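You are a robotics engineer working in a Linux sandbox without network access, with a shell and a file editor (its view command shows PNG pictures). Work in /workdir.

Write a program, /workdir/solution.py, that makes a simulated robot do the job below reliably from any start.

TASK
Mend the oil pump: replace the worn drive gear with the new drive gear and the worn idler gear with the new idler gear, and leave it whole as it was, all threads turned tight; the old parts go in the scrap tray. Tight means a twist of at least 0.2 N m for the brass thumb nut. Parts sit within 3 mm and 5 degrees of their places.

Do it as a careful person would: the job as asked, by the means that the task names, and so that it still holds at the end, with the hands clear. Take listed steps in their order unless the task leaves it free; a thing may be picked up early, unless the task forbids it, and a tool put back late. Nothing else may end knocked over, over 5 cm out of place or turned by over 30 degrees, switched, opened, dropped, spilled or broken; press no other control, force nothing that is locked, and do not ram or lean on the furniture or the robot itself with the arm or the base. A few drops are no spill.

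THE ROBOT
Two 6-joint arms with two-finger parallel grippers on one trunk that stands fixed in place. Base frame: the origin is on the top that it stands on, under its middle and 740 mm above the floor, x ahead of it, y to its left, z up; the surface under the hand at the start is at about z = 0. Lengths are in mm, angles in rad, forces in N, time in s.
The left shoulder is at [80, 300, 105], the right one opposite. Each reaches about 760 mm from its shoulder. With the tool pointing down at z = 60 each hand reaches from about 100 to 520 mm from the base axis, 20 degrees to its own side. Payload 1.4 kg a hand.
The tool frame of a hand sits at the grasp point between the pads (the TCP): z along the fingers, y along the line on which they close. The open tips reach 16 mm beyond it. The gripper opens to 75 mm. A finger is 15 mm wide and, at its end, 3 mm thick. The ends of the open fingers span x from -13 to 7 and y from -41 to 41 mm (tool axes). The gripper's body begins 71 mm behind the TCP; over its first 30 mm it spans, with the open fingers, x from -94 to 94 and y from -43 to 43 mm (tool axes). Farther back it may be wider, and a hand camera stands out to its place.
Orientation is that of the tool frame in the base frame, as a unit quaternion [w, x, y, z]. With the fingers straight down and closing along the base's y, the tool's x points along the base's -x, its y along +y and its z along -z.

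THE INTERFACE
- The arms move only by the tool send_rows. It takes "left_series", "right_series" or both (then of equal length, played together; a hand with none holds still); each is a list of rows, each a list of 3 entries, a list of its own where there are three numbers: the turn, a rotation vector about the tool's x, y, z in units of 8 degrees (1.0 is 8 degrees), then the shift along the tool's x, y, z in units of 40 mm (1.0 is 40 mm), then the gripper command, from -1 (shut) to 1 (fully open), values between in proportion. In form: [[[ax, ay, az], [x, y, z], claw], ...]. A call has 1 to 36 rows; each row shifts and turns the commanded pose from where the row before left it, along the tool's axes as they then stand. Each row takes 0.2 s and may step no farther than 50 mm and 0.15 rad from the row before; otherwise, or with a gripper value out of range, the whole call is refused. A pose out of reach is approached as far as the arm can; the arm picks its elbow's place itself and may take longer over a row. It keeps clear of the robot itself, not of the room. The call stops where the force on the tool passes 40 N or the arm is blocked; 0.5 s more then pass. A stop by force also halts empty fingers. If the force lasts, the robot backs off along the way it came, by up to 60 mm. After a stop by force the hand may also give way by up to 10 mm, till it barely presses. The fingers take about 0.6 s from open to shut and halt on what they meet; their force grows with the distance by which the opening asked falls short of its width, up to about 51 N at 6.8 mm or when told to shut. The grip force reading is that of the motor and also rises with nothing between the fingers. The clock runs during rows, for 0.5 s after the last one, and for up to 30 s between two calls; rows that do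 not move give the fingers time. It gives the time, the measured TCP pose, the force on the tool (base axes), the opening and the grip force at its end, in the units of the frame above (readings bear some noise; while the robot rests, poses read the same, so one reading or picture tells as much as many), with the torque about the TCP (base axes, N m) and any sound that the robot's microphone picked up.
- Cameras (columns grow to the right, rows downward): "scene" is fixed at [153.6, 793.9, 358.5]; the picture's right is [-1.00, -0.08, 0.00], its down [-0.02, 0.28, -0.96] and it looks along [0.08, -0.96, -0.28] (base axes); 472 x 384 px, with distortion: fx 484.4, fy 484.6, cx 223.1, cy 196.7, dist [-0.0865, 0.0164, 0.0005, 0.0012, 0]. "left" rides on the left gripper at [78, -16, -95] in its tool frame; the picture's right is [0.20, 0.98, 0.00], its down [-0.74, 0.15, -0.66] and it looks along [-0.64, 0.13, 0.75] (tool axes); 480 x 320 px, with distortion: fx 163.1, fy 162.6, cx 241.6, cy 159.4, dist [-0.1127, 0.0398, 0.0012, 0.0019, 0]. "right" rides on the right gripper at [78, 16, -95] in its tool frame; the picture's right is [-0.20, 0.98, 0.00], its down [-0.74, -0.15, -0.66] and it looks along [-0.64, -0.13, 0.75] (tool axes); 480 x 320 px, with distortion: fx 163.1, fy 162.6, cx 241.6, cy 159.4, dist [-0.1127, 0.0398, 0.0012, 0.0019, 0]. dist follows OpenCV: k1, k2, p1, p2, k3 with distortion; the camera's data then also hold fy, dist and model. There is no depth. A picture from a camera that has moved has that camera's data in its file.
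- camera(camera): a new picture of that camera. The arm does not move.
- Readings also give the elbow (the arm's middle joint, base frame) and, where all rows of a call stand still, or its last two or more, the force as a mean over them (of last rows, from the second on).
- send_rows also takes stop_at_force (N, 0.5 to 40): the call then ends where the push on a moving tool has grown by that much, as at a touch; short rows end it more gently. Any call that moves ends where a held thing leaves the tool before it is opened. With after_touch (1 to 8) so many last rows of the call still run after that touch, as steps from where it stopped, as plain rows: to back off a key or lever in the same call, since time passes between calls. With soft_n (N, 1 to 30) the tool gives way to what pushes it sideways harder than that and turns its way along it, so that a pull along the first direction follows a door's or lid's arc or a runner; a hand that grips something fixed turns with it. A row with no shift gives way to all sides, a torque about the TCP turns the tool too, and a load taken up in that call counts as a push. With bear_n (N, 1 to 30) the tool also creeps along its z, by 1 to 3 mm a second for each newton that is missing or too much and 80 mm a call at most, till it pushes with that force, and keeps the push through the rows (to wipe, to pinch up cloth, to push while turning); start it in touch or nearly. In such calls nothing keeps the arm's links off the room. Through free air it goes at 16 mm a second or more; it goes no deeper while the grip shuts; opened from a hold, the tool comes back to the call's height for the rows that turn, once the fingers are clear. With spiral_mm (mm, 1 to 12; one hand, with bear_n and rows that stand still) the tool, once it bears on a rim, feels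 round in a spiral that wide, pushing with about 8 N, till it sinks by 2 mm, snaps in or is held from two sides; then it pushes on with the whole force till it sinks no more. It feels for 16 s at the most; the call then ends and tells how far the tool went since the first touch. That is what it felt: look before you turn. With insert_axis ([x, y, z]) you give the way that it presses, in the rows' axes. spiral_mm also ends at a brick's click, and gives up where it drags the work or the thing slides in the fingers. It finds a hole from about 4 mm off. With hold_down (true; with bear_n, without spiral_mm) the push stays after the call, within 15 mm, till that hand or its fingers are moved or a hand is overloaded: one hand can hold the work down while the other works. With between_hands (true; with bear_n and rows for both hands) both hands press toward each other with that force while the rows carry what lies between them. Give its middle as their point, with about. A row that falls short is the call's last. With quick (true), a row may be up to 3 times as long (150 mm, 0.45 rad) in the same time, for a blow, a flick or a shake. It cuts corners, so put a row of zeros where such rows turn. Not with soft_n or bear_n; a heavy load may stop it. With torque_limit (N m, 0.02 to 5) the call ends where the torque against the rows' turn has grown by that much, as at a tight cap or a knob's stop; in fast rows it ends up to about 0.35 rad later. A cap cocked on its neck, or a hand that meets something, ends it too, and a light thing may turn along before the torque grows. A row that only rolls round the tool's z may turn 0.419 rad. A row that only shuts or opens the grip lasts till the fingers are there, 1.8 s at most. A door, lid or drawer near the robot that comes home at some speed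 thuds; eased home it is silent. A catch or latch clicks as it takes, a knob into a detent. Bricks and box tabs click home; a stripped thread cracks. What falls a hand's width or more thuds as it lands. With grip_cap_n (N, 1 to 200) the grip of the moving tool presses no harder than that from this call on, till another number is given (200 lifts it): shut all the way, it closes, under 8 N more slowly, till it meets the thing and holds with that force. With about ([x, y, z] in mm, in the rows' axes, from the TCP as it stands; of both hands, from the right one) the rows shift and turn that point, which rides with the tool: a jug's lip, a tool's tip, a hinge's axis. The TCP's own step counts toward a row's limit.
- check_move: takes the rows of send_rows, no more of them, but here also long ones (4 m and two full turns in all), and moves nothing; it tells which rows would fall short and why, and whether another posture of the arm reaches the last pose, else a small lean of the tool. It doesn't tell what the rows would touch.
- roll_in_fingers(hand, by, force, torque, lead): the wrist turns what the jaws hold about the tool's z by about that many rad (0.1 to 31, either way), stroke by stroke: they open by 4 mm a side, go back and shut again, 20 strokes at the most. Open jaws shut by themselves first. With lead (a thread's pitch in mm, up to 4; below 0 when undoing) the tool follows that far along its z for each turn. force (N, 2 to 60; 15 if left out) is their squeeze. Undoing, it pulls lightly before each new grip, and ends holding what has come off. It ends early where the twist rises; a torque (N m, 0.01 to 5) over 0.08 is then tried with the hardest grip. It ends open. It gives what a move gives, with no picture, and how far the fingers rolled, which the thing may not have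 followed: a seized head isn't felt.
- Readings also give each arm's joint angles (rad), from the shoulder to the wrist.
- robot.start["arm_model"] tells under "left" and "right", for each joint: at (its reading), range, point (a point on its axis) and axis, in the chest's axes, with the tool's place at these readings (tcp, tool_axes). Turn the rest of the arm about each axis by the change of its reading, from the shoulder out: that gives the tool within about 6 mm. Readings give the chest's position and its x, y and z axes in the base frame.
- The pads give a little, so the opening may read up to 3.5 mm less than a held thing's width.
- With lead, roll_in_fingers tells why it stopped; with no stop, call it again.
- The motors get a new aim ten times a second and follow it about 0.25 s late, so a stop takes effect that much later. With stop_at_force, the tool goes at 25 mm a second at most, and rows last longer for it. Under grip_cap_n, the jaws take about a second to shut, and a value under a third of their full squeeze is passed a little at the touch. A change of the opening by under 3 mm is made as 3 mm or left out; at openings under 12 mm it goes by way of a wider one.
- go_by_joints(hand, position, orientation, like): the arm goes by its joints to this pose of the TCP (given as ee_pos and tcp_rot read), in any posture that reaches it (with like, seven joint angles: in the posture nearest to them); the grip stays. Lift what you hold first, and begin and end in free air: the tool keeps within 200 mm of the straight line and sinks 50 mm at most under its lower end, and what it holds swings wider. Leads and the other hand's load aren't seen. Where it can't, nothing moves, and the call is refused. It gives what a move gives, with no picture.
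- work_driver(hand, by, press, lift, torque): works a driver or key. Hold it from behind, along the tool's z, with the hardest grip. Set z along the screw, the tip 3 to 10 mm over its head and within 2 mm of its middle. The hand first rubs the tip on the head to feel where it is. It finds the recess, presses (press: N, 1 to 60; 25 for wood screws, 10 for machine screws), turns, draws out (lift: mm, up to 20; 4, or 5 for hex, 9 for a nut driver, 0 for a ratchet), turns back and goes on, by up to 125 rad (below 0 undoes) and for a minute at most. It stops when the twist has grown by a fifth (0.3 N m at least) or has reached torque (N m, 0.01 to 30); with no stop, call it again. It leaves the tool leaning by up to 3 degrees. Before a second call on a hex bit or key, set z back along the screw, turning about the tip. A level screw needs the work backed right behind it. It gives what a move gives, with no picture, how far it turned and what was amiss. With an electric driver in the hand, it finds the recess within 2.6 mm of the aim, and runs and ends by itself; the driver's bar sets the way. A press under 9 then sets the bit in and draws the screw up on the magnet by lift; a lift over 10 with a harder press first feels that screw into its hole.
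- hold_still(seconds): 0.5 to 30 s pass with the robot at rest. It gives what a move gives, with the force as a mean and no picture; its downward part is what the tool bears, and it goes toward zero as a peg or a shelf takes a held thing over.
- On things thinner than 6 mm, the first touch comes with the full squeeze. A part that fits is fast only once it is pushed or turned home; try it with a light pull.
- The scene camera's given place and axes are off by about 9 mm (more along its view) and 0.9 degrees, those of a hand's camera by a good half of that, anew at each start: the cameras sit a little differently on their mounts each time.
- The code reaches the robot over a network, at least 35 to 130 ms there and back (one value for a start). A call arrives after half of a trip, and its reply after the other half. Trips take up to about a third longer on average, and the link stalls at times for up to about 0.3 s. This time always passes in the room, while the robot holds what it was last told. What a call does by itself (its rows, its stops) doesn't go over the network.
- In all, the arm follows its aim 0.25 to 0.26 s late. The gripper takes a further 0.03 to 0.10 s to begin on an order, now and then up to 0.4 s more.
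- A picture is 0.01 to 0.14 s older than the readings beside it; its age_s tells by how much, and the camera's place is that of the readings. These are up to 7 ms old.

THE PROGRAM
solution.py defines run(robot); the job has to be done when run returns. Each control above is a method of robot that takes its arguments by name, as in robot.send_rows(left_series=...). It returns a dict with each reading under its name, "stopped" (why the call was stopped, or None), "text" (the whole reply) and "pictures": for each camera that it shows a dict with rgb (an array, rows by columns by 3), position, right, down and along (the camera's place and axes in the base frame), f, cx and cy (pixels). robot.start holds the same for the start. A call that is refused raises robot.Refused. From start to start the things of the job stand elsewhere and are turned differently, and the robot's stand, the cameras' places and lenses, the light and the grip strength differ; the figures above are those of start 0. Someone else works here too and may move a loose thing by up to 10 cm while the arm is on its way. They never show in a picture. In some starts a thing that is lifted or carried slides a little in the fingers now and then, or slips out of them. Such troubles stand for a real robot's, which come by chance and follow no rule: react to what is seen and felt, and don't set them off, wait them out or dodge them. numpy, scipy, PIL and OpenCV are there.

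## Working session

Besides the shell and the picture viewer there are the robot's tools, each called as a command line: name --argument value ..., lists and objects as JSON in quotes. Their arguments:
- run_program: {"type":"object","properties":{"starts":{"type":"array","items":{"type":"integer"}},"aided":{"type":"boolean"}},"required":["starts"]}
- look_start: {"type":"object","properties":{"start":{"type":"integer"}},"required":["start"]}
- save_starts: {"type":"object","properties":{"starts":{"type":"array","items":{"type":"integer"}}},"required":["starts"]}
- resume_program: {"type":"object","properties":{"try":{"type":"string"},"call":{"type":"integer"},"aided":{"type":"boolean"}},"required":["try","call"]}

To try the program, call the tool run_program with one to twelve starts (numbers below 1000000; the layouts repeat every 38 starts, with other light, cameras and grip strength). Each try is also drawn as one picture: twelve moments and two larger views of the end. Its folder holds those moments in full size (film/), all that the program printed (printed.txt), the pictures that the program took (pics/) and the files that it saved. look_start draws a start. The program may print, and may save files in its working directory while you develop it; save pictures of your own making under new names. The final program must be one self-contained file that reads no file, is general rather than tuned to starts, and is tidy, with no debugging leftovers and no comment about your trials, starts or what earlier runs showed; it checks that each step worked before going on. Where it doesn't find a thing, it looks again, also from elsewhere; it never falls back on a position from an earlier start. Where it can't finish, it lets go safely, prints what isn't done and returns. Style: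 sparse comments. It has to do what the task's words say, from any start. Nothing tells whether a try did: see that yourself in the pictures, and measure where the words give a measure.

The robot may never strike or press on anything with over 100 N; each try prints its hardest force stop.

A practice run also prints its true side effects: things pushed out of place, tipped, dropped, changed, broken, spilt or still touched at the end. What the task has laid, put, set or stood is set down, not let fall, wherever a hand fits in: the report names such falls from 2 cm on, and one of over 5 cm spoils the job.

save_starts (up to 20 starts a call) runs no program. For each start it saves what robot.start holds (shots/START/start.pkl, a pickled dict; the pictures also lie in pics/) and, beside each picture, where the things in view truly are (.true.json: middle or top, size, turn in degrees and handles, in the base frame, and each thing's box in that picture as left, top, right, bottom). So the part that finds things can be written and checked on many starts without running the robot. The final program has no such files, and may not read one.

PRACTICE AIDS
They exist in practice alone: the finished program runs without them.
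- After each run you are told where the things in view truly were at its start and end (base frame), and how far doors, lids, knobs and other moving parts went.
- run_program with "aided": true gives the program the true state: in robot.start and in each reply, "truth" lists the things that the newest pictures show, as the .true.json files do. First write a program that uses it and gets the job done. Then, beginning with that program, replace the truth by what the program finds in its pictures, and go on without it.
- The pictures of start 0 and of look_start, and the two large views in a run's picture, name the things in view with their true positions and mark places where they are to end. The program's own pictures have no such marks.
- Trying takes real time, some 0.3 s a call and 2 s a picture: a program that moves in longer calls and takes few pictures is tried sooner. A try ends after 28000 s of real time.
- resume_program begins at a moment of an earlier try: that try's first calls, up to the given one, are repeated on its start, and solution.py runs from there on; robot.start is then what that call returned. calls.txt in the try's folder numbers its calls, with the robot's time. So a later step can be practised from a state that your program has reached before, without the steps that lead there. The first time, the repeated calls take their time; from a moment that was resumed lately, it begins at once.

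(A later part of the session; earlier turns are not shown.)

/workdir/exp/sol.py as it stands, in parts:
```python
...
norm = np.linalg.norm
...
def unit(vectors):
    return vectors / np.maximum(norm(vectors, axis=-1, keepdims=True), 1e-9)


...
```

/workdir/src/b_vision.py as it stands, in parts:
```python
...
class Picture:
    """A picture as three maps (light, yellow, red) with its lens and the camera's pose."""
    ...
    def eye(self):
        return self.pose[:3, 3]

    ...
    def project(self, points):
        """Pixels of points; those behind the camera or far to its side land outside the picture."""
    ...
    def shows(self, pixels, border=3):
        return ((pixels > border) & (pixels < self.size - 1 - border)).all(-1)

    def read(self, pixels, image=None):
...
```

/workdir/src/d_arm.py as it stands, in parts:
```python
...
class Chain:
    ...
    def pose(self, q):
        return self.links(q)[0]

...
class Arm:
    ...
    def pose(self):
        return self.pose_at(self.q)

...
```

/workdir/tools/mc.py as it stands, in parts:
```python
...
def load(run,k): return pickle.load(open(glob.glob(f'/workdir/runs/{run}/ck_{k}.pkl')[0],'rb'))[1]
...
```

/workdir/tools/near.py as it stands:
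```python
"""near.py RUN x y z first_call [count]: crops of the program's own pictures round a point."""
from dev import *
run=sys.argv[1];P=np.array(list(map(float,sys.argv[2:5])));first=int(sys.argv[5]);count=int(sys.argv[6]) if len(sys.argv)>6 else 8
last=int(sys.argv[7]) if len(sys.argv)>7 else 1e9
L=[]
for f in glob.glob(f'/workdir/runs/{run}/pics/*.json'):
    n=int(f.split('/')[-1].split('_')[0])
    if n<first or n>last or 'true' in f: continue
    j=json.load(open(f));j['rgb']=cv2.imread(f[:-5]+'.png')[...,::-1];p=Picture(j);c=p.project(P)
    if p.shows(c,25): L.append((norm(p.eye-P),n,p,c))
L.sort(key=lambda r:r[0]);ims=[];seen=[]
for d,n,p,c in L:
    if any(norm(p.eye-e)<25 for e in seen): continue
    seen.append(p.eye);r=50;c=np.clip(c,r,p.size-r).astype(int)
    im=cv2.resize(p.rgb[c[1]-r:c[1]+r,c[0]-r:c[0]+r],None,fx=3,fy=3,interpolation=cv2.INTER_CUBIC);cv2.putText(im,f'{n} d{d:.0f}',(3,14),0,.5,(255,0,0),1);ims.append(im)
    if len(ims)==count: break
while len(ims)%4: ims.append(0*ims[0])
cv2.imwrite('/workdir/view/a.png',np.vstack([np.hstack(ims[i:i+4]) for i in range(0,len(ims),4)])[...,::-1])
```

View /workdir/runs/047_start1012/film.png

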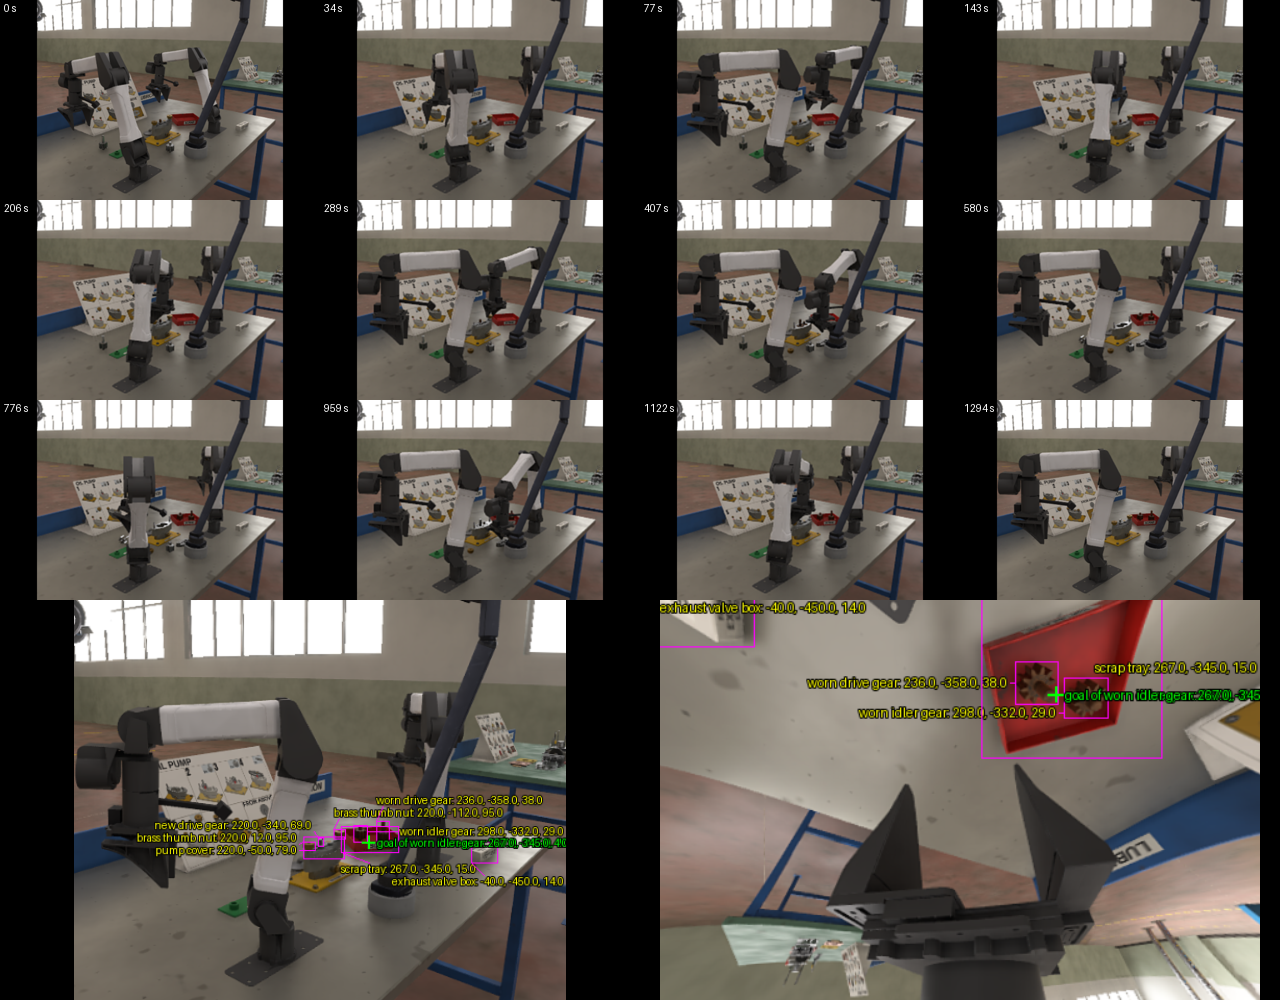

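```bash
cd /workdir && cat > tools/verify.py <<'EOF'
"""verify.py RUN_PREFIX x,y ...: for each try, the last look at the open pump with a gear in the fingers, and the last look of all."""
from dev import *
runs=sorted(glob.glob(f'/workdir/runs/{sys.argv[1]}_*'));places=[tuple(map(float,a.split(','))) for a in sys.argv[2:]]
def load_pic(f):
    j=json.load(open(f));rgb=cv2.imread(f[:-5]+'.png')[...,::-1];p=Picture(dict(j,rgb=rgb));p.rgb=rgb;return p
def cut(p,P,r,text):
    c=np.clip(p.project(P),r,p.size-r).astype(int)
    im=cv2.resize((255*(p.rgb[c[1]-r:c[1]+r,c[0]-r:c[0]+r]/255.)**.7).astype(np.uint8),(280,280),interpolation=cv2.INTER_CUBIC)
    cv2.putText(im,text,(3,14),0,.5,(255,0,0),1);return im
A,B=[],[]
for run,(x,y) in zip(runs,places):
    fs=sorted((f for f in glob.glob(run+'/pics/*.json') if 'true' not in f and 'scene' not in f),key=lambda f:int(f.split('/')[-1].split('_')[0]))
    ps=[load_pic(f) for f in fs[-60:]];idler=np.array([x,y-16,69])
    def tcp(p,f): return p.eye+p.pose[:3,:3]@[0,23,121]
    def score(i):
        p=ps[i];return norm(tcp(p,0)-idler-[0,0,14])
    near=[i for i in range(len(ps)-12) if score(i)<22] or [int(np.argmin([score(i) for i in range(len(ps)-12)]))]
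    i=min(near,key=score)
    A.append(cut(ps[i],idler+[0,10,0],55,run[-9:]+' open'))
    p=max(ps[-3:],key=lambda p:-unit(p.eye-idler)[2]);B.append(cut(p,np.array([x,y,85]),70,run[-9:]+' end'))
def rows(L):
    L=L+[0*L[0]]*(-len(L)%5);return np.vstack([np.hstack(L[i:i+5]) for i in range(0,len(L),5)])
cv2.imwrite('/workdir/view/a.png',rows(A)[...,::-1]);cv2.imwrite('/workdir/view/b.png',rows(B)[...,::-1])
EOF
cd tools && python3 verify.py 047 220,-50 320,-150 170,-100 220,-50 220,-50 270,-150 220,0 320,-100 270,-100 220,-50
```

```text
(no output)
```

View /workdir/view/a.png

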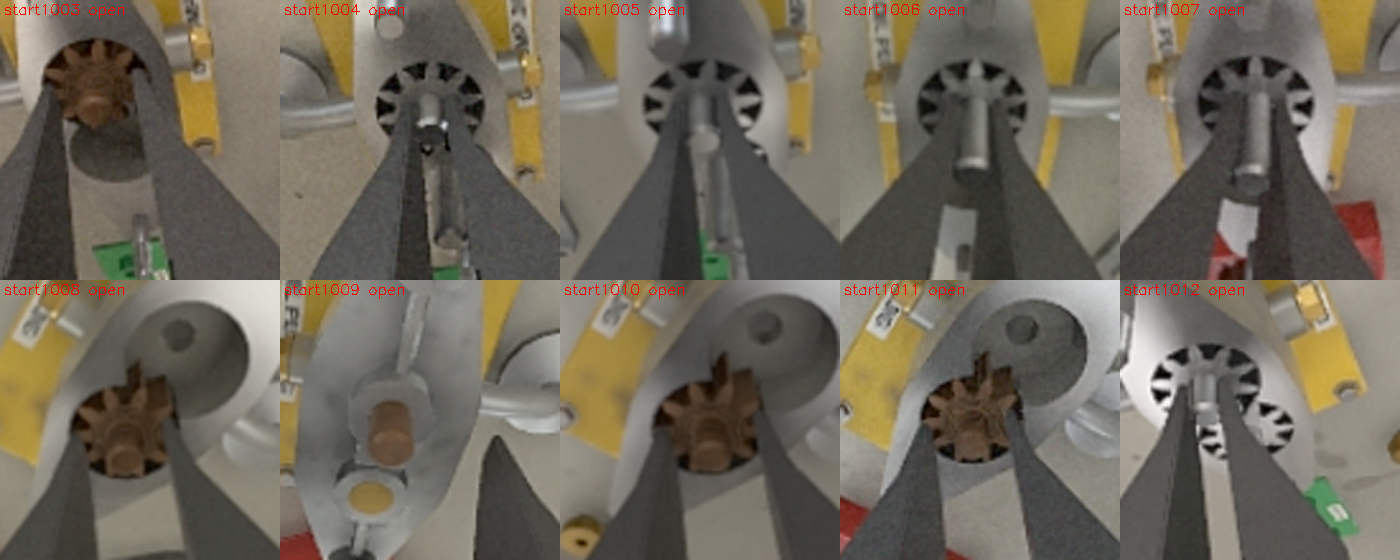

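View /workdir/view/b.png

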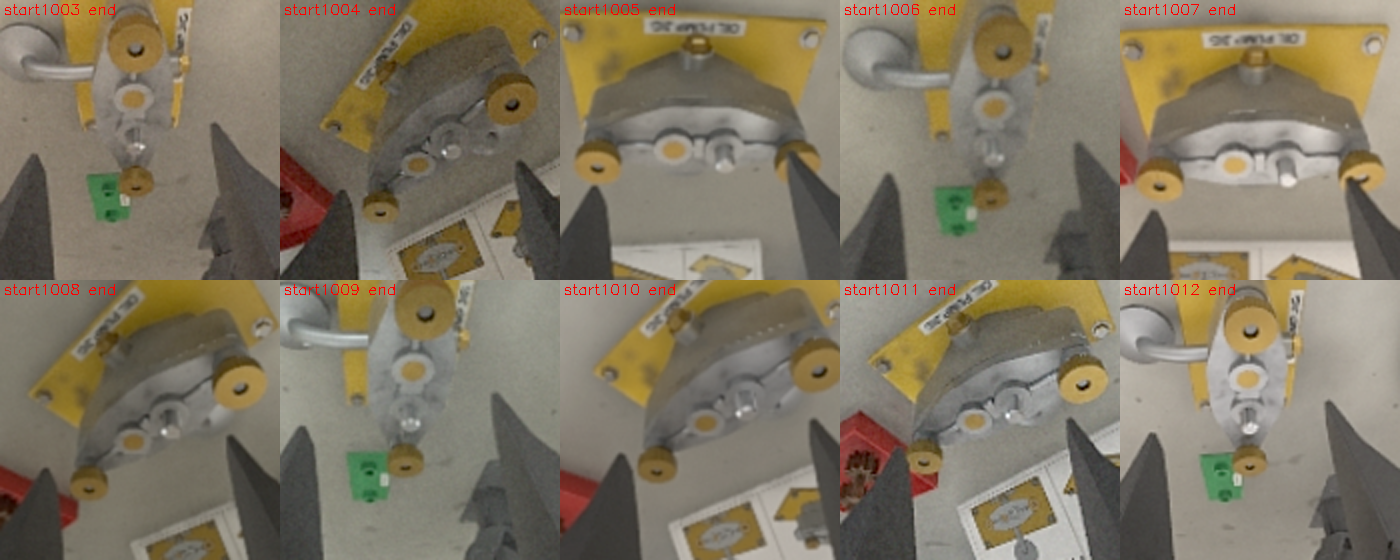

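```bash
cd /workdir/tools && python3 - <<'EOF'
s=open('verify.py').read()
a=s.index("    def tcp(p,f)");b=s.index("    A.append")
s=s[:a]+'''    low=[i for i in range(len(ps)-18) if norm((ps[i].eye-idler)[:2])<130 and 120<ps[i].eye[2]<197 and ps[i].shows(ps[i].project(idler),40)
         and norm(ps[i].project(idler)-[240,150])<45]
    i=low[-1]
'''+s[b:]
open('verify.py','w').write(s)
EOF
python3 verify.py 047 220,-50 320,-150 170,-100 220,-50 220,-50 270,-150 220,0 320,-100 270,-100 220,-50
```

```text
(no output)
```

View /workdir/view/a.png

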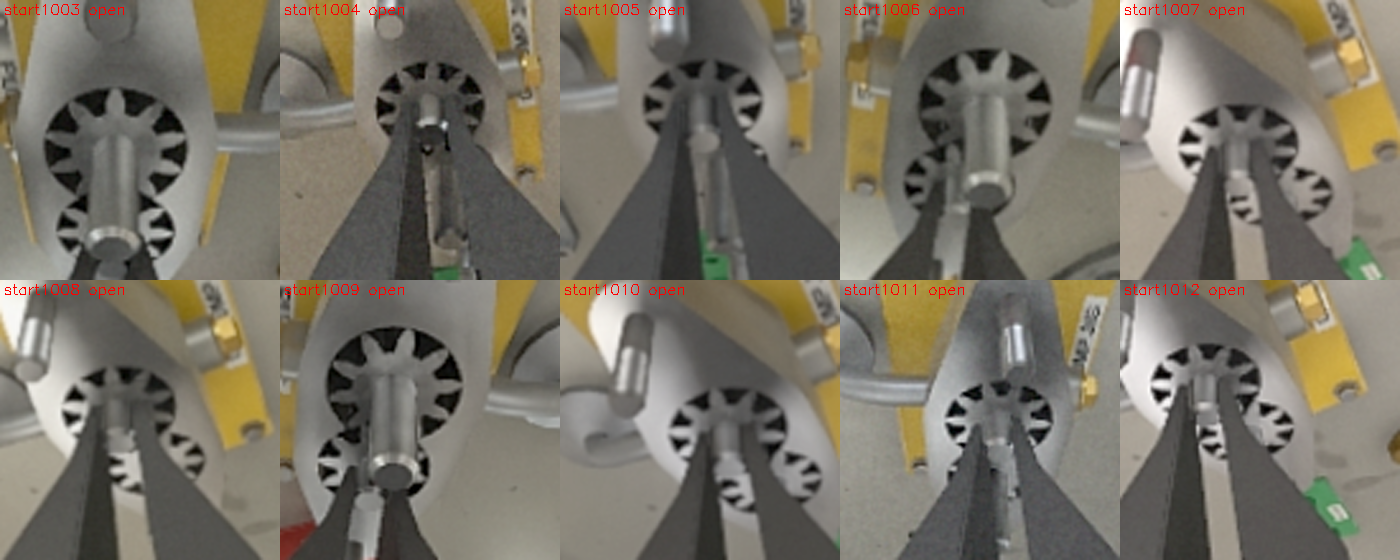

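run_program --starts '[1013,1014,1015,1016,1017,1018,1019,1020,1021,1022,1023,1024]' --aided false

```text
start 1013: the program ran to its end; ended at 958 s after 478 calls; force stops 0; side effects: none; picture: runs/048_start1013/film.png
truly, at the start (base frame, mm): new drive gear middle [492.0, 118.0, 34.0], turned -80.0 degrees; new idler gear middle [407.0, 197.0, 25.0], turned -127.0 degrees; pump cover middle [270.0, -100.0, 79.0], turned -90.0 degrees; brass thumb nut middle [270.0, -38.0, 95.0], turned -90.0 degrees; brass thumb nut middle [270.0, -162.0, 95.0], turned -90.0 degrees; worn drive gear middle [270.0, -84.0, 69.0], turned -90.0 degrees; scrap tray top [229.0, -412.0, 4.0], turned -121.0 degrees; leaflet middle [594.0, -200.0, 133.0], turned -87.0 degrees; scrap tray middle [229.0, -412.0, 15.0], turned -121.0 degrees
truly, at the end (base frame, mm): new drive gear middle [270.0, -84.0, 69.0], turned -162.0 degrees; new idler gear middle [270.0, -116.0, 60.0], turned -179.0 degrees; pump cover middle [271.0, -100.0, 79.0], turned -90.0 degrees; brass thumb nut middle [270.0, -38.0, 95.0], turned 17.0 degrees; worn drive gear middle [229.0, -380.0, 38.0], turned 133.0 degrees; worn idler gear middle [228.0, -449.0, 29.0], turned -43.0 degrees; scrap tray top [229.0, -412.0, 4.0], turned -121.0 degrees; scrap tray middle [229.0, -412.0, 15.0], turned -121.0 degrees; exhaust valve box middle [10.0, -500.0, 14.0], turned -96.0 degrees
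A thumb nut is tight: the twist reads 0.57 N m.
A thumb nut is tight: the twist reads 0.46 N m.
The pump is mended.

start 1014: the program ran to its end; ended at 1891 s after 844 calls; force stops 0; side effects: none; picture: runs/048_start1014/film.png
truly, at the start (base frame, mm): new drive gear middle [314.0, -76.0, 34.0], turned 87.0 degrees; new idler gear middle [301.0, 241.0, 25.0], turned 110.0 degrees; pump cover middle [220.0, -150.0, 79.0], turned -90.0 degrees; brass thumb nut middle [220.0, -88.0, 95.0], turned -90.0 degrees; brass thumb nut middle [220.0, -212.0, 95.0], turned -90.0 degrees; worn drive gear middle [220.0, -134.0, 69.0], turned -90.0 degrees; scrap tray top [367.0, -460.0, 4.0], turned -107.0 degrees; scrap tray middle [367.0, -460.0, 15.0], turned -107.0 degrees; leaflet middle [488.0, -107.0, 133.0], turned -103.0 degrees; exhaust valve box middle [-40.0, -550.0, 14.0], turned -96.0 degrees
truly, at the end (base frame, mm): new drive gear middle [220.0, -134.0, 69.0], turned 126.0 degrees; pump cover middle [220.0, -150.0, 79.0], turned -90.0 degrees; brass thumb nut middle [220.0, -88.0, 95.0], turned 173.0 degrees; brass thumb nut middle [220.0, -212.0, 95.0], turned 34.0 degrees; worn drive gear middle [358.0, -431.0, 38.0], turned 133.0 degrees; worn idler gear middle [379.0, -493.0, 29.0], turned -80.0 degrees; scrap tray top [367.0, -460.0, 4.0], turned -107.0 degrees; scrap tray middle [367.0, -460.0, 15.0], turned -107.0 degrees; exhaust valve box middle [-40.0, -550.0, 14.0], turned -96.0 degrees
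Trying to unscrew a thumb nut: the thumb nut slipped out
Trying to fit the new idler gear: the new idler gear slipped out
Trying to fit the new idler gear: the new idler gear is not where it was
A thumb nut is tight: the twist reads 0.59 N m.
A thumb nut is tight: the twist reads 0.53 N m.
The pump is mended.

start 1015: the program ran to its end; ended at 1328 s after 467 calls; force stops 0; side effects: none; picture: runs/048_start1015/film.png
truly, at the start (base frame, mm): new drive gear middle [296.0, -45.0, 18.0], turned 175.0 degrees; new idler gear middle [86.0, 122.0, 25.0], turned 138.0 degrees; pump cover middle [220.0, 50.0, 79.0], turned -90.0 degrees; brass thumb nut middle [220.0, 112.0, 95.0], turned -90.0 degrees; brass thumb nut middle [220.0, -12.0, 95.0], turned -90.0 degrees; worn drive gear middle [220.0, 66.0, 69.0], turned -90.0 degrees; scrap tray top [357.0, -265.0, 4.0], turned -61.0 degrees; scrap tray middle [357.0, -265.0, 15.0], turned -61.0 degrees; leaflet middle [494.0, 146.0, 133.0], turned -83.0 degrees
truly, at the end (base frame, mm): new idler gear middle [86.0, 122.0, 25.0], turned 138.0 degrees; pump cover middle [220.0, 50.0, 79.0], turned -90.0 degrees; brass thumb nut middle [220.0, 112.0, 95.0], turned -90.0 degrees; brass thumb nut middle [220.0, -12.0, 95.0], turned -90.0 degrees; worn drive gear middle [220.0, 66.0, 69.0], turned -90.0 degrees; scrap tray top [357.0, -265.0, 4.0], turned -61.0 degrees; exhaust valve box middle [-40.0, -350.0, 14.0], turned -96.0 degrees; scrap tray middle [357.0, -265.0, 15.0], turned -61.0 degrees; leaflet middle [494.0, 146.0, 133.0], turned -83.0 degrees
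Trying to find the pump, the tray and the new gears: cannot find the new drive gear
Not done: find the pump, the tray and the new gears; unscrew a thumb nut; unscrew a thumb nut; take the cover off; scrap the worn drive gear; scrap the worn idler gear; fit the new drive gear; fit the new idler gear; put the cover on; screw a thumb nut tight; screw a thumb nut tight; see that the pump is whole

start 1016: the program ran to its end; ended at 1084 s after 579 calls; force stops 0; side effects: none; picture: runs/048_start1016/film.png
truly, at the start (base frame, mm): new drive gear middle [253.0, 264.0, 34.0], turned -112.0 degrees; new idler gear middle [213.0, 7.0, 25.0], turned 55.0 degrees; pump cover middle [120.0, -100.0, 79.0], turned -90.0 degrees; brass thumb nut middle [120.0, -38.0, 95.0], turned -90.0 degrees; brass thumb nut middle [120.0, -162.0, 95.0], turned -90.0 degrees; worn drive gear middle [120.0, -84.0, 69.0], turned -90.0 degrees; scrap tray top [211.0, -373.0, 4.0], turned -88.0 degrees; scrap tray middle [211.0, -373.0, 15.0], turned -88.0 degrees; leaflet middle [418.0, -66.0, 133.0], turned -83.0 degrees
truly, at the end (base frame, mm): new drive gear middle [120.0, -84.0, 69.0], turned 126.0 degrees; new idler gear middle [120.0, -116.0, 60.0], turned 76.0 degrees; pump cover middle [120.0, -100.0, 79.0], turned -90.0 degrees; brass thumb nut middle [120.0, -38.0, 95.0], turned 1.0 degrees; brass thumb nut middle [120.0, -162.0, 95.0], turned -74.0 degrees; worn drive gear middle [192.0, -403.0, 38.0], turned 121.0 degrees; worn idler gear middle [228.0, -345.0, 29.0], turned -176.0 degrees; scrap tray top [211.0, -373.0, 4.0], turned -88.0 degrees; scrap tray middle [211.0, -373.0, 15.0], turned -88.0 degrees; exhaust valve box middle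 [-140.0, -500.0, 14.0], turned -96.0 degrees; leaflet middle [418.0, -66.0, 133.0], turned -83.0 degrees
A thumb nut is tight: the twist reads 0.47 N m.
A thumb nut is tight: the twist reads 0.52 N m.
The pump is mended.

start 1017: the program ran to its end; ended at 920 s after 481 calls; force stops 0; side effects: none; picture: runs/048_start1017/film.png
truly, at the start (base frame, mm): new drive gear middle [326.0, 13.0, 34.0], turned -105.0 degrees; new idler gear middle [124.0, -33.0, 25.0], turned 140.0 degrees; pump cover middle [220.0, 50.0, 79.0], turned -90.0 degrees; brass thumb nut middle [220.0, 112.0, 95.0], turned -90.0 degrees; brass thumb nut middle [220.0, -12.0, 95.0], turned -90.0 degrees; worn drive gear middle [220.0, 66.0, 69.0], turned -90.0 degrees; scrap tray top [281.0, -210.0, 4.0], turned -92.0 degrees; scrap tray middle [281.0, -210.0, 15.0], turned -92.0 degrees; leaflet middle [529.0, 171.0, 133.0], turned -73.0 degrees
truly, at the end (base frame, mm): new drive gear middle [220.0, 66.0, 69.0], turned -125.0 degrees; pump cover middle [221.0, 50.0, 79.0], turned -90.0 degrees; brass thumb nut middle [220.0, 112.0, 95.0], turned 38.0 degrees; brass thumb nut middle [220.0, -12.0, 95.0], turned -42.0 degrees; worn drive gear middle [264.0, -240.0, 38.0], turned -95.0 degrees; worn idler gear middle [301.0, -181.0, 29.0], turned 47.0 degrees; scrap tray top [281.0, -210.0, 4.0], turned -92.0 degrees; exhaust valve box middle [-40.0, -350.0, 14.0], turned -96.0 degrees; scrap tray middle [281.0, -210.0, 15.0], turned -92.0 degrees; leaflet middle [529.0, 171.0, 133.0], turned -73.0 degrees
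A thumb nut is tight: the twist reads 0.54 N m.
A thumb nut is tight: the twist reads 0.51 N m.
The pump is mended.

start 1018: the program ran to its end; ended at 1529 s after 503 calls; force stops 0; side effects: none; picture: runs/048_start1018/film.png
truly, at the start (base frame, mm): new drive gear middle [310.0, 248.0, 34.0], turned 1.0 degrees; new idler gear middle [228.0, 222.0, 25.0], turned 102.0 degrees; pump cover middle [270.0, -100.0, 79.0], turned -90.0 degrees; brass thumb nut middle [270.0, -38.0, 95.0], turned -90.0 degrees; worn drive gear middle [270.0, -84.0, 69.0], turned -90.0 degrees; scrap tray top [238.0, -315.0, 4.0], turned -85.0 degrees; scrap tray middle [238.0, -315.0, 15.0], turned -85.0 degrees; leaflet middle [514.0, -1.0, 133.0], turned -94.0 degrees
truly, at the end (base frame, mm): new drive gear middle [310.0, 248.0, 34.0], turned 1.0 degrees; new idler gear middle [261.0, 279.0, 19.0], turned 137.0 degrees; pump cover middle [270.0, -100.0, 79.0], turned -90.0 degrees; brass thumb nut middle [270.0, -38.0, 95.0], turned -90.0 degrees; brass thumb nut middle [270.0, -162.0, 95.0], turned -90.0 degrees; scrap tray top [238.0, -315.0, 4.0], turned -85.0 degrees; scrap tray middle [238.0, -315.0, 15.0], turned -85.0 degrees; exhaust valve box middle [10.0, -500.0, 14.0], turned -96.0 degrees
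Trying to find the pump, the tray and the new gears: cannot find the new idler gear
Not done: find the pump, the tray and the new gears; unscrew a thumb nut; unscrew a thumb nut; take the cover off; scrap the worn drive gear; scrap the worn idler gear; fit the new drive gear; fit the new idler gear; put the cover on; screw a thumb nut tight; screw a thumb nut tight; see that the pump is whole

start 1019: the program ran to its end; ended at 985 s after 522 calls; force stops 0; side effects: none; picture: runs/048_start1019/film.png
truly, at the start (base frame, mm): new drive gear middle [397.0, 35.0, 34.0], turned -36.0 degrees; new idler gear middle [333.0, 168.0, 25.0], turned -119.0 degrees; pump cover middle [220.0, 50.0, 79.0], turned -90.0 degrees; brass thumb nut middle [220.0, 112.0, 95.0], turned -90.0 degrees; brass thumb nut middle [220.0, -12.0, 95.0], turned -90.0 degrees; worn drive gear middle [220.0, 66.0, 69.0], turned -90.0 degrees; scrap tray top [356.0, -233.0, 4.0], turned -86.0 degrees; scrap tray middle [356.0, -233.0, 15.0], turned -86.0 degrees; leaflet middle [591.0, 23.0, 133.0], turned -89.0 degrees
truly, at the end (base frame, mm): new drive gear middle [220.0, 66.0, 69.0], turned -49.0 degrees; pump cover middle [220.0, 50.0, 79.0], turned -90.0 degrees; brass thumb nut middle [220.0, 112.0, 95.0], turned 26.0 degrees; brass thumb nut middle [220.0, -12.0, 95.0], turned -39.0 degrees; worn drive gear middle [344.0, -263.0, 38.0], turned -105.0 degrees; worn idler gear middle [374.0, -204.0, 29.0], turned 170.0 degrees; scrap tray top [356.0, -233.0, 4.0], turned -86.0 degrees; exhaust valve box middle [-40.0, -350.0, 14.0], turned -96.0 degrees; scrap tray middle [356.0, -233.0, 15.0], turned -86.0 degrees
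A thumb nut is tight: the twist reads 0.51 N m.
A thumb nut is tight: the twist reads 0.53 N m.
The pump is mended.

start 1020: the program ran to its end; ended at 1900 s after 1067 calls; force stops 0; side effects: none; picture: runs/048_start1020/film.png
truly, at the start (base frame, mm): new drive gear middle [158.0, 193.0, 34.0], turned 39.0 degrees; new idler gear middle [94.0, 11.0, 25.0], turned -41.0 degrees; pump cover middle [220.0, 0.0, 79.0], turned -90.0 degrees; brass thumb nut middle [220.0, 62.0, 95.0], turned -90.0 degrees; brass thumb nut middle [220.0, -62.0, 95.0], turned -90.0 degrees; worn drive gear middle [220.0, 16.0, 69.0], turned -90.0 degrees; scrap tray top [241.0, -330.0, 4.0], turned -105.0 degrees; scrap tray middle [241.0, -330.0, 15.0], turned -105.0 degrees; leaflet middle [527.0, -113.0, 133.0], turned -78.0 degrees
truly, at the end (base frame, mm): new drive gear middle [220.0, 16.0, 69.0], turned 91.0 degrees; pump cover middle [220.0, 0.0, 79.0], turned -90.0 degrees; brass thumb nut middle [291.0, -156.0, 14.0], turned -87.0 degrees; worn drive gear middle [221.0, -356.0, 38.0], turned -169.0 degrees; worn idler gear middle [266.0, -306.0, 29.0], turned -73.0 degrees; scrap tray top [241.0, -330.0, 4.0], turned -105.0 degrees; scrap tray middle [241.0, -330.0, 15.0], turned -105.0 degrees; leaflet middle [527.0, -113.0, 133.0], turned -78.0 degrees; exhaust valve box middle [-40.0, -400.0, 14.0], turned -96.0 degrees
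Trying to scrap the worn drive gear: the worn drive gear slipped out
A thumb nut is tight: the twist reads 0.57 N m.
Trying to screw a thumb nut tight: the thumb nut slipped out
Trying to screw a thumb nut tight: the thumb nut slipped out
Trying to screw a thumb nut tight: the thumb nut needs another grasp
Trying to screw a thumb nut tight: cannot bring the fingers round the thumb nut
Trying to screw a thumb nut tight: cannot bring the fingers round the thumb nut
Trying to screw a thumb nut tight: cannot bring the fingers round the thumb nut
Trying to screw a thumb nut tight: cannot bring the fingers round the thumb nut
Trying to screw a thumb nut tight: cannot bring the fingers round the thumb nut
Trying to screw a thumb nut tight: cannot bring the fingers round the thumb nut
Trying to screw a thumb nut tight: cannot bring the fingers round the thumb nut
Trying to screw a thumb nut tight: cannot bring the fingers round the thumb nut
Trying to screw a thumb nut tight: cannot bring the fingers round the thumb nut
Trying to clear the hands: no free way for the left hand
Trying to clear the hands: no free way for the left hand
Trying to clear the hands: no free way for the left hand
Trying to clear the hands: no free way for the left hand
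Trying to clear the hands: no free way for the left hand
Trying to clear the hands: no free way for the left hand
Trying to clear the hands: no free way for the left hand
Trying to clear the hands: no free way for the left hand
Trying to clear the hands: no free way for the left hand
Trying to clear the hands: no free way for the left hand
Trying to clear the hands: no free way for the left hand
Trying to clear the hands: no free way for the left hand
Not done: screw a thumb nut tight; see that the pump is whole

start 1021: the program ran to its end; ended at 1015 s after 505 calls; force stops 0; side effects: none; picture: runs/048_start1021/film.png
truly, at the start (base frame, mm): new idler gear middle [308.0, 406.0, 25.0], turned 12.0 degrees; pump cover middle [170.0, 50.0, 79.0], turned -90.0 degrees; brass thumb nut middle [170.0, 112.0, 95.0], turned -90.0 degrees; brass thumb nut middle [170.0, -12.0, 95.0], turned -90.0 degrees; worn drive gear middle [170.0, 66.0, 69.0], turned -90.0 degrees; scrap tray top [287.0, -156.0, 4.0], turned -113.0 degrees; scrap tray middle [287.0, -156.0, 15.0], turned -113.0 degrees; leaflet middle [536.0, -13.0, 133.0], turned -87.0 degrees
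truly, at the end (base frame, mm): new drive gear middle [170.0, 66.0, 69.0], turned -89.0 degrees; pump cover middle [170.0, 50.0, 79.0], turned -90.0 degrees; brass thumb nut middle [170.0, 112.0, 95.0], turned 39.0 degrees; brass thumb nut middle [170.0, -12.0, 95.0], turned 13.0 degrees; worn drive gear middle [264.0, -176.0, 38.0], turned -173.0 degrees; worn idler gear middle [317.0, -134.0, 29.0], turned -130.0 degrees; scrap tray top [287.0, -156.0, 4.0], turned -113.0 degrees; scrap tray middle [287.0, -156.0, 15.0], turned -113.0 degrees; exhaust valve box middle [-90.0, -350.0, 14.0], turned -96.0 degrees
Trying to fit the new idler gear: the new idler gear is the other way round
A thumb nut is tight: the twist reads 0.55 N m.
A thumb nut is tight: the twist reads 0.68 N m.
The pump is mended.

start 1022: the program ran to its end; ended at 1018 s after 517 calls; force stops 0; side effects: none; picture: runs/048_start1022/film.png
truly, at the start (base frame, mm): new drive gear middle [388.0, 155.0, 34.0], turned 160.0 degrees; pump cover middle [220.0, -50.0, 79.0], turned -90.0 degrees; brass thumb nut middle [220.0, 12.0, 95.0], turned -90.0 degrees; brass thumb nut middle [220.0, -112.0, 95.0], turned -90.0 degrees; worn drive gear middle [220.0, -34.0, 69.0], turned -90.0 degrees; scrap tray top [366.0, -271.0, 4.0], turned -99.0 degrees; scrap tray middle [366.0, -271.0, 15.0], turned -99.0 degrees; leaflet middle [588.0, 23.0, 133.0], turned -91.0 degrees
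truly, at the end (base frame, mm): new drive gear middle [220.0, -34.0, 69.0], turned 90.0 degrees; new idler gear middle [220.0, -66.0, 60.0], turned -144.0 degrees; pump cover middle [194.0, -338.0, 9.0], turned 120.0 degrees; brass thumb nut middle [152.0, 103.0, 8.0], turned -121.0 degrees; brass thumb nut middle [241.0, -209.0, 8.0], turned -129.0 degrees; worn drive gear middle [344.0, -296.0, 38.0], turned -109.0 degrees; worn idler gear middle [389.0, -245.0, 29.0], turned -111.0 degrees; scrap tray top [366.0, -271.0, 4.0], turned -99.0 degrees; exhaust valve box middle [-40.0, -450.0, 14.0], turned -96.0 degrees; scrap tray middle [366.0, -271.0, 15.0], turned -99.0 degrees
Trying to scrap the worn idler gear: the worn idler gear slipped out
Trying to put the cover on: the cover is not where it was
Trying to put the cover on: the cover needs another grasp
Trying to put the cover on: cannot reach the cover
Trying to put the cover on: the cover needs another grasp
Trying to put the cover on: cannot reach the cover
Trying to put the cover on: the cover needs another grasp
Trying to put the cover on: cannot reach the cover
Trying to put the cover on: the cover needs another grasp
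Trying to put the cover on: cannot reach the cover
Trying to put the cover on: the cover needs another grasp
Trying to put the cover on: cannot reach the cover
Trying to put the cover on: the cover needs another grasp
Not done: put the cover on; screw a thumb nut tight; screw a thumb nut tight; see that the pump is whole

start 1023: the program ran to its end; ended at 898 s after 485 calls; force stops 0; side effects: none; picture: runs/048_start1023/film.png
truly, at the start (base frame, mm): new drive gear middle [401.0, 237.0, 34.0], turned 155.0 degrees; new idler gear middle [356.0, 9.0, 25.0], turned -98.0 degrees; pump cover middle [270.0, -100.0, 79.0], turned -90.0 degrees; brass thumb nut middle [270.0, -38.0, 95.0], turned -90.0 degrees; brass thumb nut middle [270.0, -162.0, 95.0], turned -90.0 degrees; worn drive gear middle [270.0, -84.0, 69.0], turned -90.0 degrees; scrap tray top [269.0, -348.0, 4.0], turned -61.0 degrees; scrap tray middle [269.0, -348.0, 15.0], turned -61.0 degrees; leaflet middle [634.0, -25.0, 133.0], turned -87.0 degrees
truly, at the end (base frame, mm): new drive gear middle [270.0, -84.0, 69.0], turned 90.0 degrees; new idler gear middle [270.0, -116.0, 60.0], turned -36.0 degrees; pump cover middle [270.0, -99.0, 79.0], turned -90.0 degrees; brass thumb nut middle [270.0, -38.0, 95.0], turned -2.0 degrees; brass thumb nut middle [270.0, -162.0, 95.0], turned 35.0 degrees; worn drive gear middle [243.0, -333.0, 38.0], turned 147.0 degrees; worn idler gear middle [301.0, -366.0, 29.0], turned -42.0 degrees; scrap tray top [269.0, -348.0, 4.0], turned -61.0 degrees; scrap tray middle [269.0, -348.0, 15.0], turned -61.0 degrees; exhaust valve box middle [10.0, -500.0, 14.0], turned -96.0 degrees
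A thumb nut is tight: the twist reads 0.54 N m.
A thumb nut is tight: the twist reads 0.55 N m.
The pump is mended.

start 1024: the program ran to its end; ended at 1036 s after 545 calls; force stops 0; side effects: none; picture: runs/048_start1024/film.png
truly, at the start (base frame, mm): new drive gear middle [330.0, 86.0, 34.0], turned -150.0 degrees; new idler gear middle [433.0, 229.0, 25.0], turned -177.0 degrees; pump cover middle [220.0, -50.0, 79.0], turned -90.0 degrees; brass thumb nut middle [220.0, 12.0, 95.0], turned -90.0 degrees; brass thumb nut middle [220.0, -112.0, 95.0], turned -90.0 degrees; worn drive gear middle [220.0, -34.0, 69.0], turned -90.0 degrees; scrap tray top [221.0, -382.0, 4.0], turned -104.0 degrees; scrap tray middle [221.0, -382.0, 15.0], turned -104.0 degrees; leaflet middle [450.0, -173.0, 133.0], turned -91.0 degrees; exhaust valve box middle [-40.0, -450.0, 14.0], turned -96.0 degrees
truly, at the end (base frame, mm): new drive gear middle [220.0, -34.0, 69.0], turned 90.0 degrees; pump cover middle [220.0, -50.0, 79.0], turned -90.0 degrees; brass thumb nut middle [220.0, 12.0, 95.0], turned -40.0 degrees; brass thumb nut middle [220.0, -112.0, 95.0], turned 19.0 degrees; worn drive gear middle [196.0, -411.0, 38.0], turned 117.0 degrees; worn idler gear middle [246.0, -361.0, 29.0], turned 133.0 degrees; scrap tray top [221.0, -382.0, 4.0], turned -104.0 degrees; scrap tray middle [221.0, -382.0, 15.0], turned -104.0 degrees; exhaust valve box middle [-40.0, -450.0, 14.0], turned -96.0 degrees; leaflet middle [450.0, -173.0, 133.0], turned -91.0 degrees
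Trying to screw a thumb nut tight: the thumb nut is not where it was
A thumb nut is tight: the twist reads 0.57 N m.
A thumb nut is tight: the twist reads 0.46 N m.
The pump is mended.
```

```bash
cd /workdir/tools && python3 near.py 048_start1015 296 -45 18 0 12 && cp ../view/a.png ../view/b.png && python3 near.py 048_start1018 261 279 19 0 12
```

```text
Traceback (most recent call last):
  File "/workdir/tools/near.py", line 15, in <module>
    im=cv2.resize(p.rgb[c[1]-r:c[1]+r,c[0]-r:c[0]+r],None,fx=3,fy=3,interpolation=cv2.INTER_CUBIC);cv2.putText(im,f'{n} d{d:.0f}',(3,14),0,.5,(255,0,0),1);ims.append(im)
                  ^^^^^
AttributeError: 'Picture' object has no attribute 'rgb'
```

View /workdir/view/b.png

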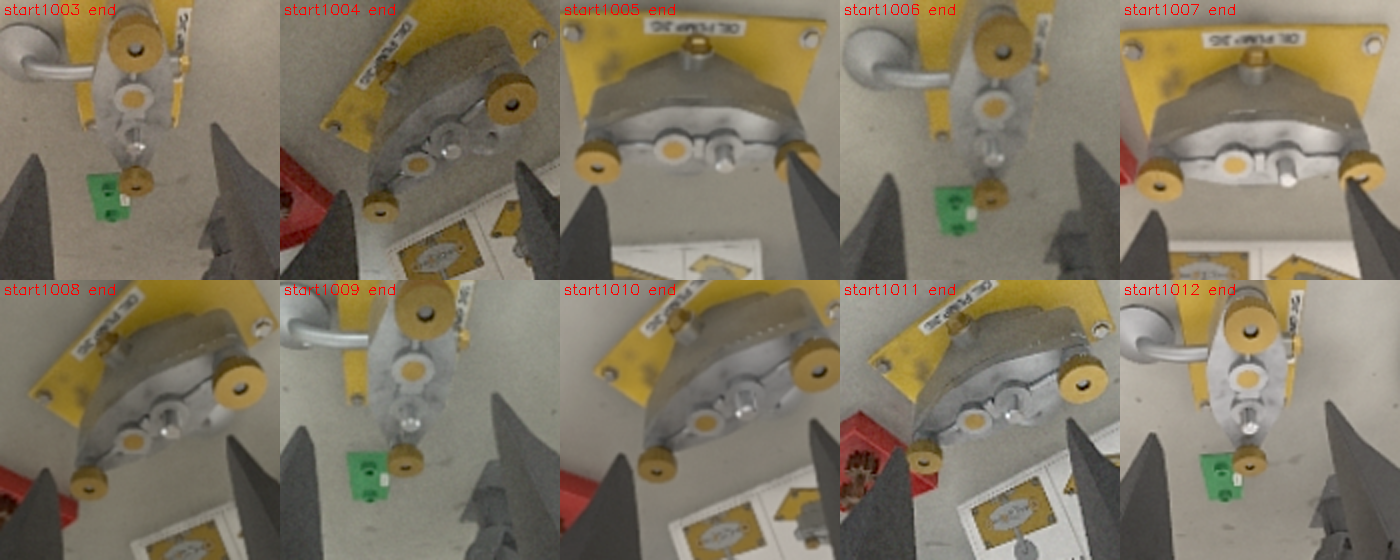

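View /workdir/view/a.png

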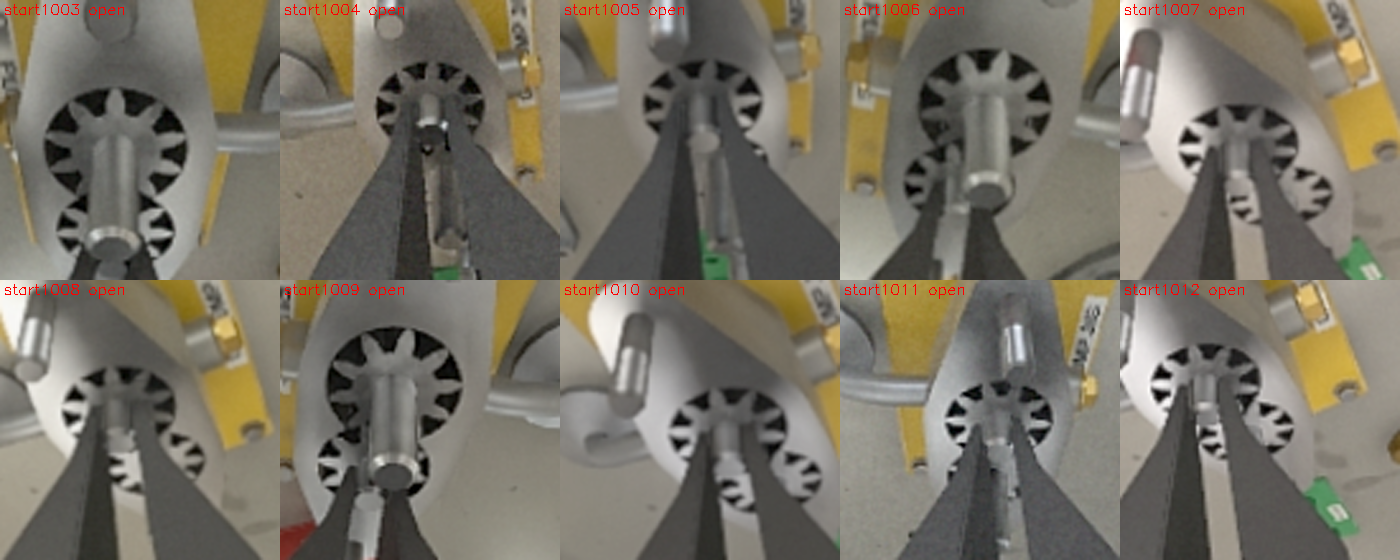

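```bash
cd /workdir/tools && sed -i 's/p=Picture(j);c=p.project(P)/p=Picture(j);p.rgb=j["rgb"];c=p.project(P)/' near.py && python3 near.py 048_start1015 296 -45 18 0 8 && cp ../view/a.png ../view/b.png && python3 near.py 048_start1018 261 279 19 0 8 && python3 -c "
import cv2,numpy as np
cv2.imwrite('../view/c.png',np.vstack([cv2.imread('../view/b.png'),cv2.imread('../view/a.png')]))" && echo done
```

```text
done
```

View /workdir/view/c.png

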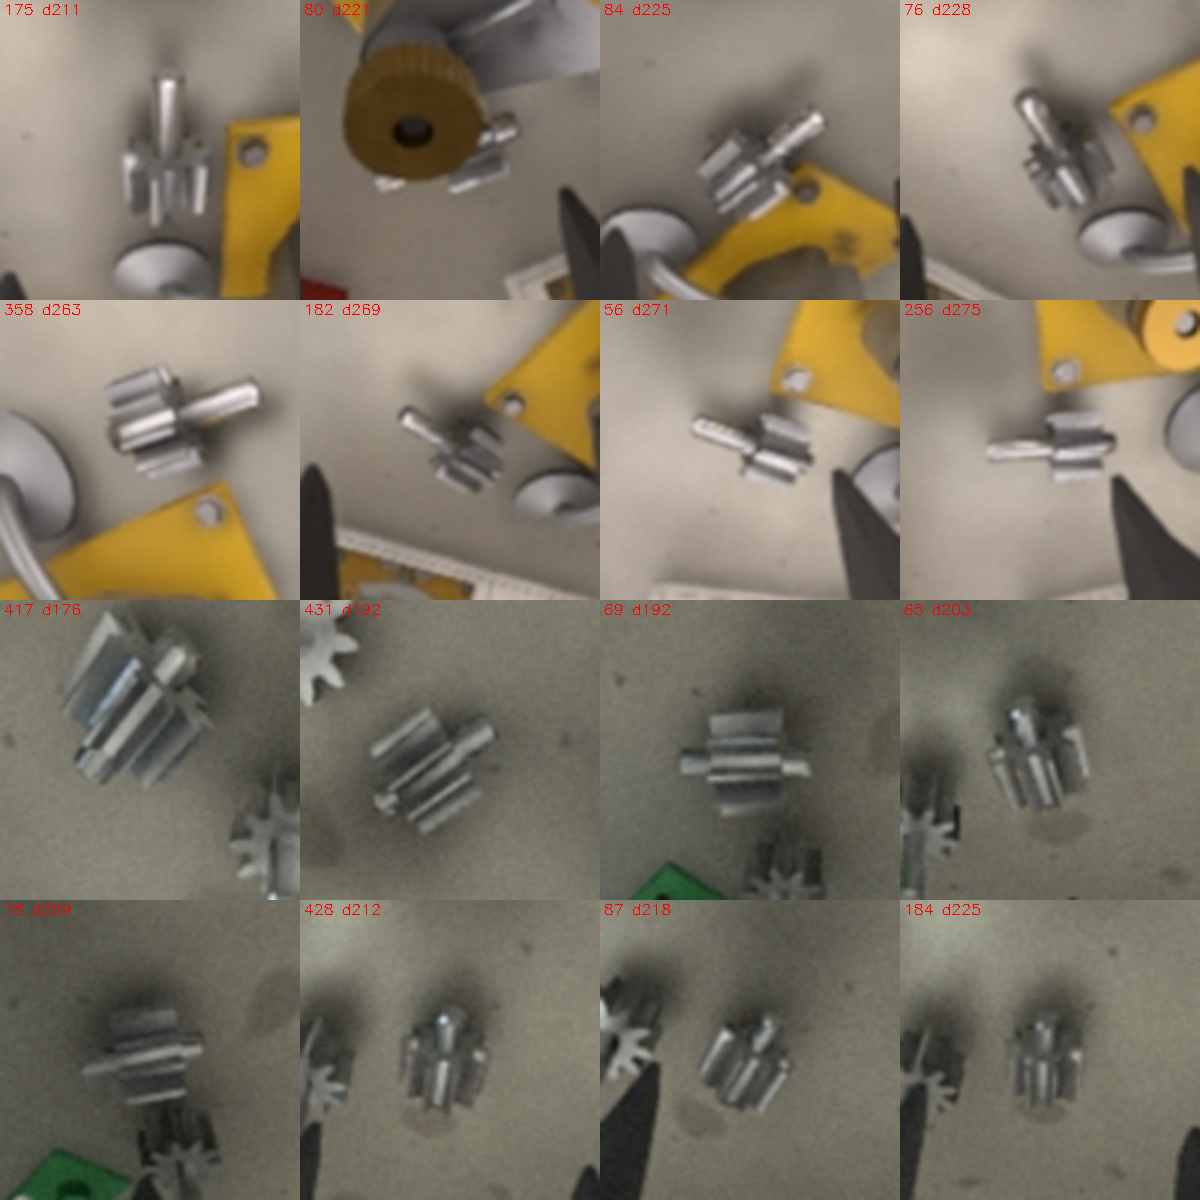

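save_starts --starts '[1015,1018,1020,1022]'

```text
shots/1015: start.pkl, pics/000_scene.true.json, pics/000_right.true.json, pics/000_left.true.json
shots/1018: start.pkl, pics/000_scene.true.json, pics/000_right.true.json, pics/000_left.true.json
shots/1020: start.pkl, pics/000_scene.true.json, pics/000_right.true.json, pics/000_left.true.json
shots/1022: start.pkl, pics/000_scene.true.json, pics/000_right.true.json, pics/000_left.true.json
```

```bash
cd /workdir && ls runs/048_start1018/pics | grep png | head -30 | tr '\n' ' '; echo; cat runs/048_start1018/pics/$(ls runs/048_start1018/pics | grep json | sed -n 8p); echo; sed -n 50,70p runs/048_start1018/calls.txt | tr '\n' ';'
```

```text
000_left.png 000_right.png 000_scene.png 004_left.png 007_left.png 009_left.png 013_right.png 015_right.png 017_right.png 023_left.png 026_left.png 029_left.png 031_left.png 034_left.png 037_left.png 042_right.png 045_right.png 048_right.png 050_right.png 053_right.png 056_right.png 060_right.png 065_left.png 069_left.png 073_left.png 078_left.png 083_left.png 087_left.png 090_left.png 094_left.png 
{"position": [177.5, -283.0, 259.9], "right": [0.2017, 0.9793, -0.0148], "down": [0.7774, -0.1509, 0.6106], "along": [0.5957, -0.1347, -0.7918], "f": 163.1, "cx": 241.6, "cy": 159.4, "fy": 162.6, "dist": [-0.1127, 0.0398, 0.0012, 0.0019, 0], "model": "radial", "age_s": 0.017}
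50 107.3 s camera;51 111.3 s send_rows;52 112.0 s send_rows;53 112.1 s camera;54 118.2 s send_rows;55 119.0 s send_rows;56 119.0 s camera;57 129.2 s send_rows;58 131.8 s send_rows;59 132.5 s send_rows;60 132.6 s camera;61 140.8 s send_rows;62 143.0 s send_rows;63 143.7 s send_rows;64 143.8 s camera;65 147.6 s send_rows;66 148.3 s send_rows;67 148.4 s camera;68 153.5 s send_rows;69 154.3 s send_rows;70 154.3 s camera;
```

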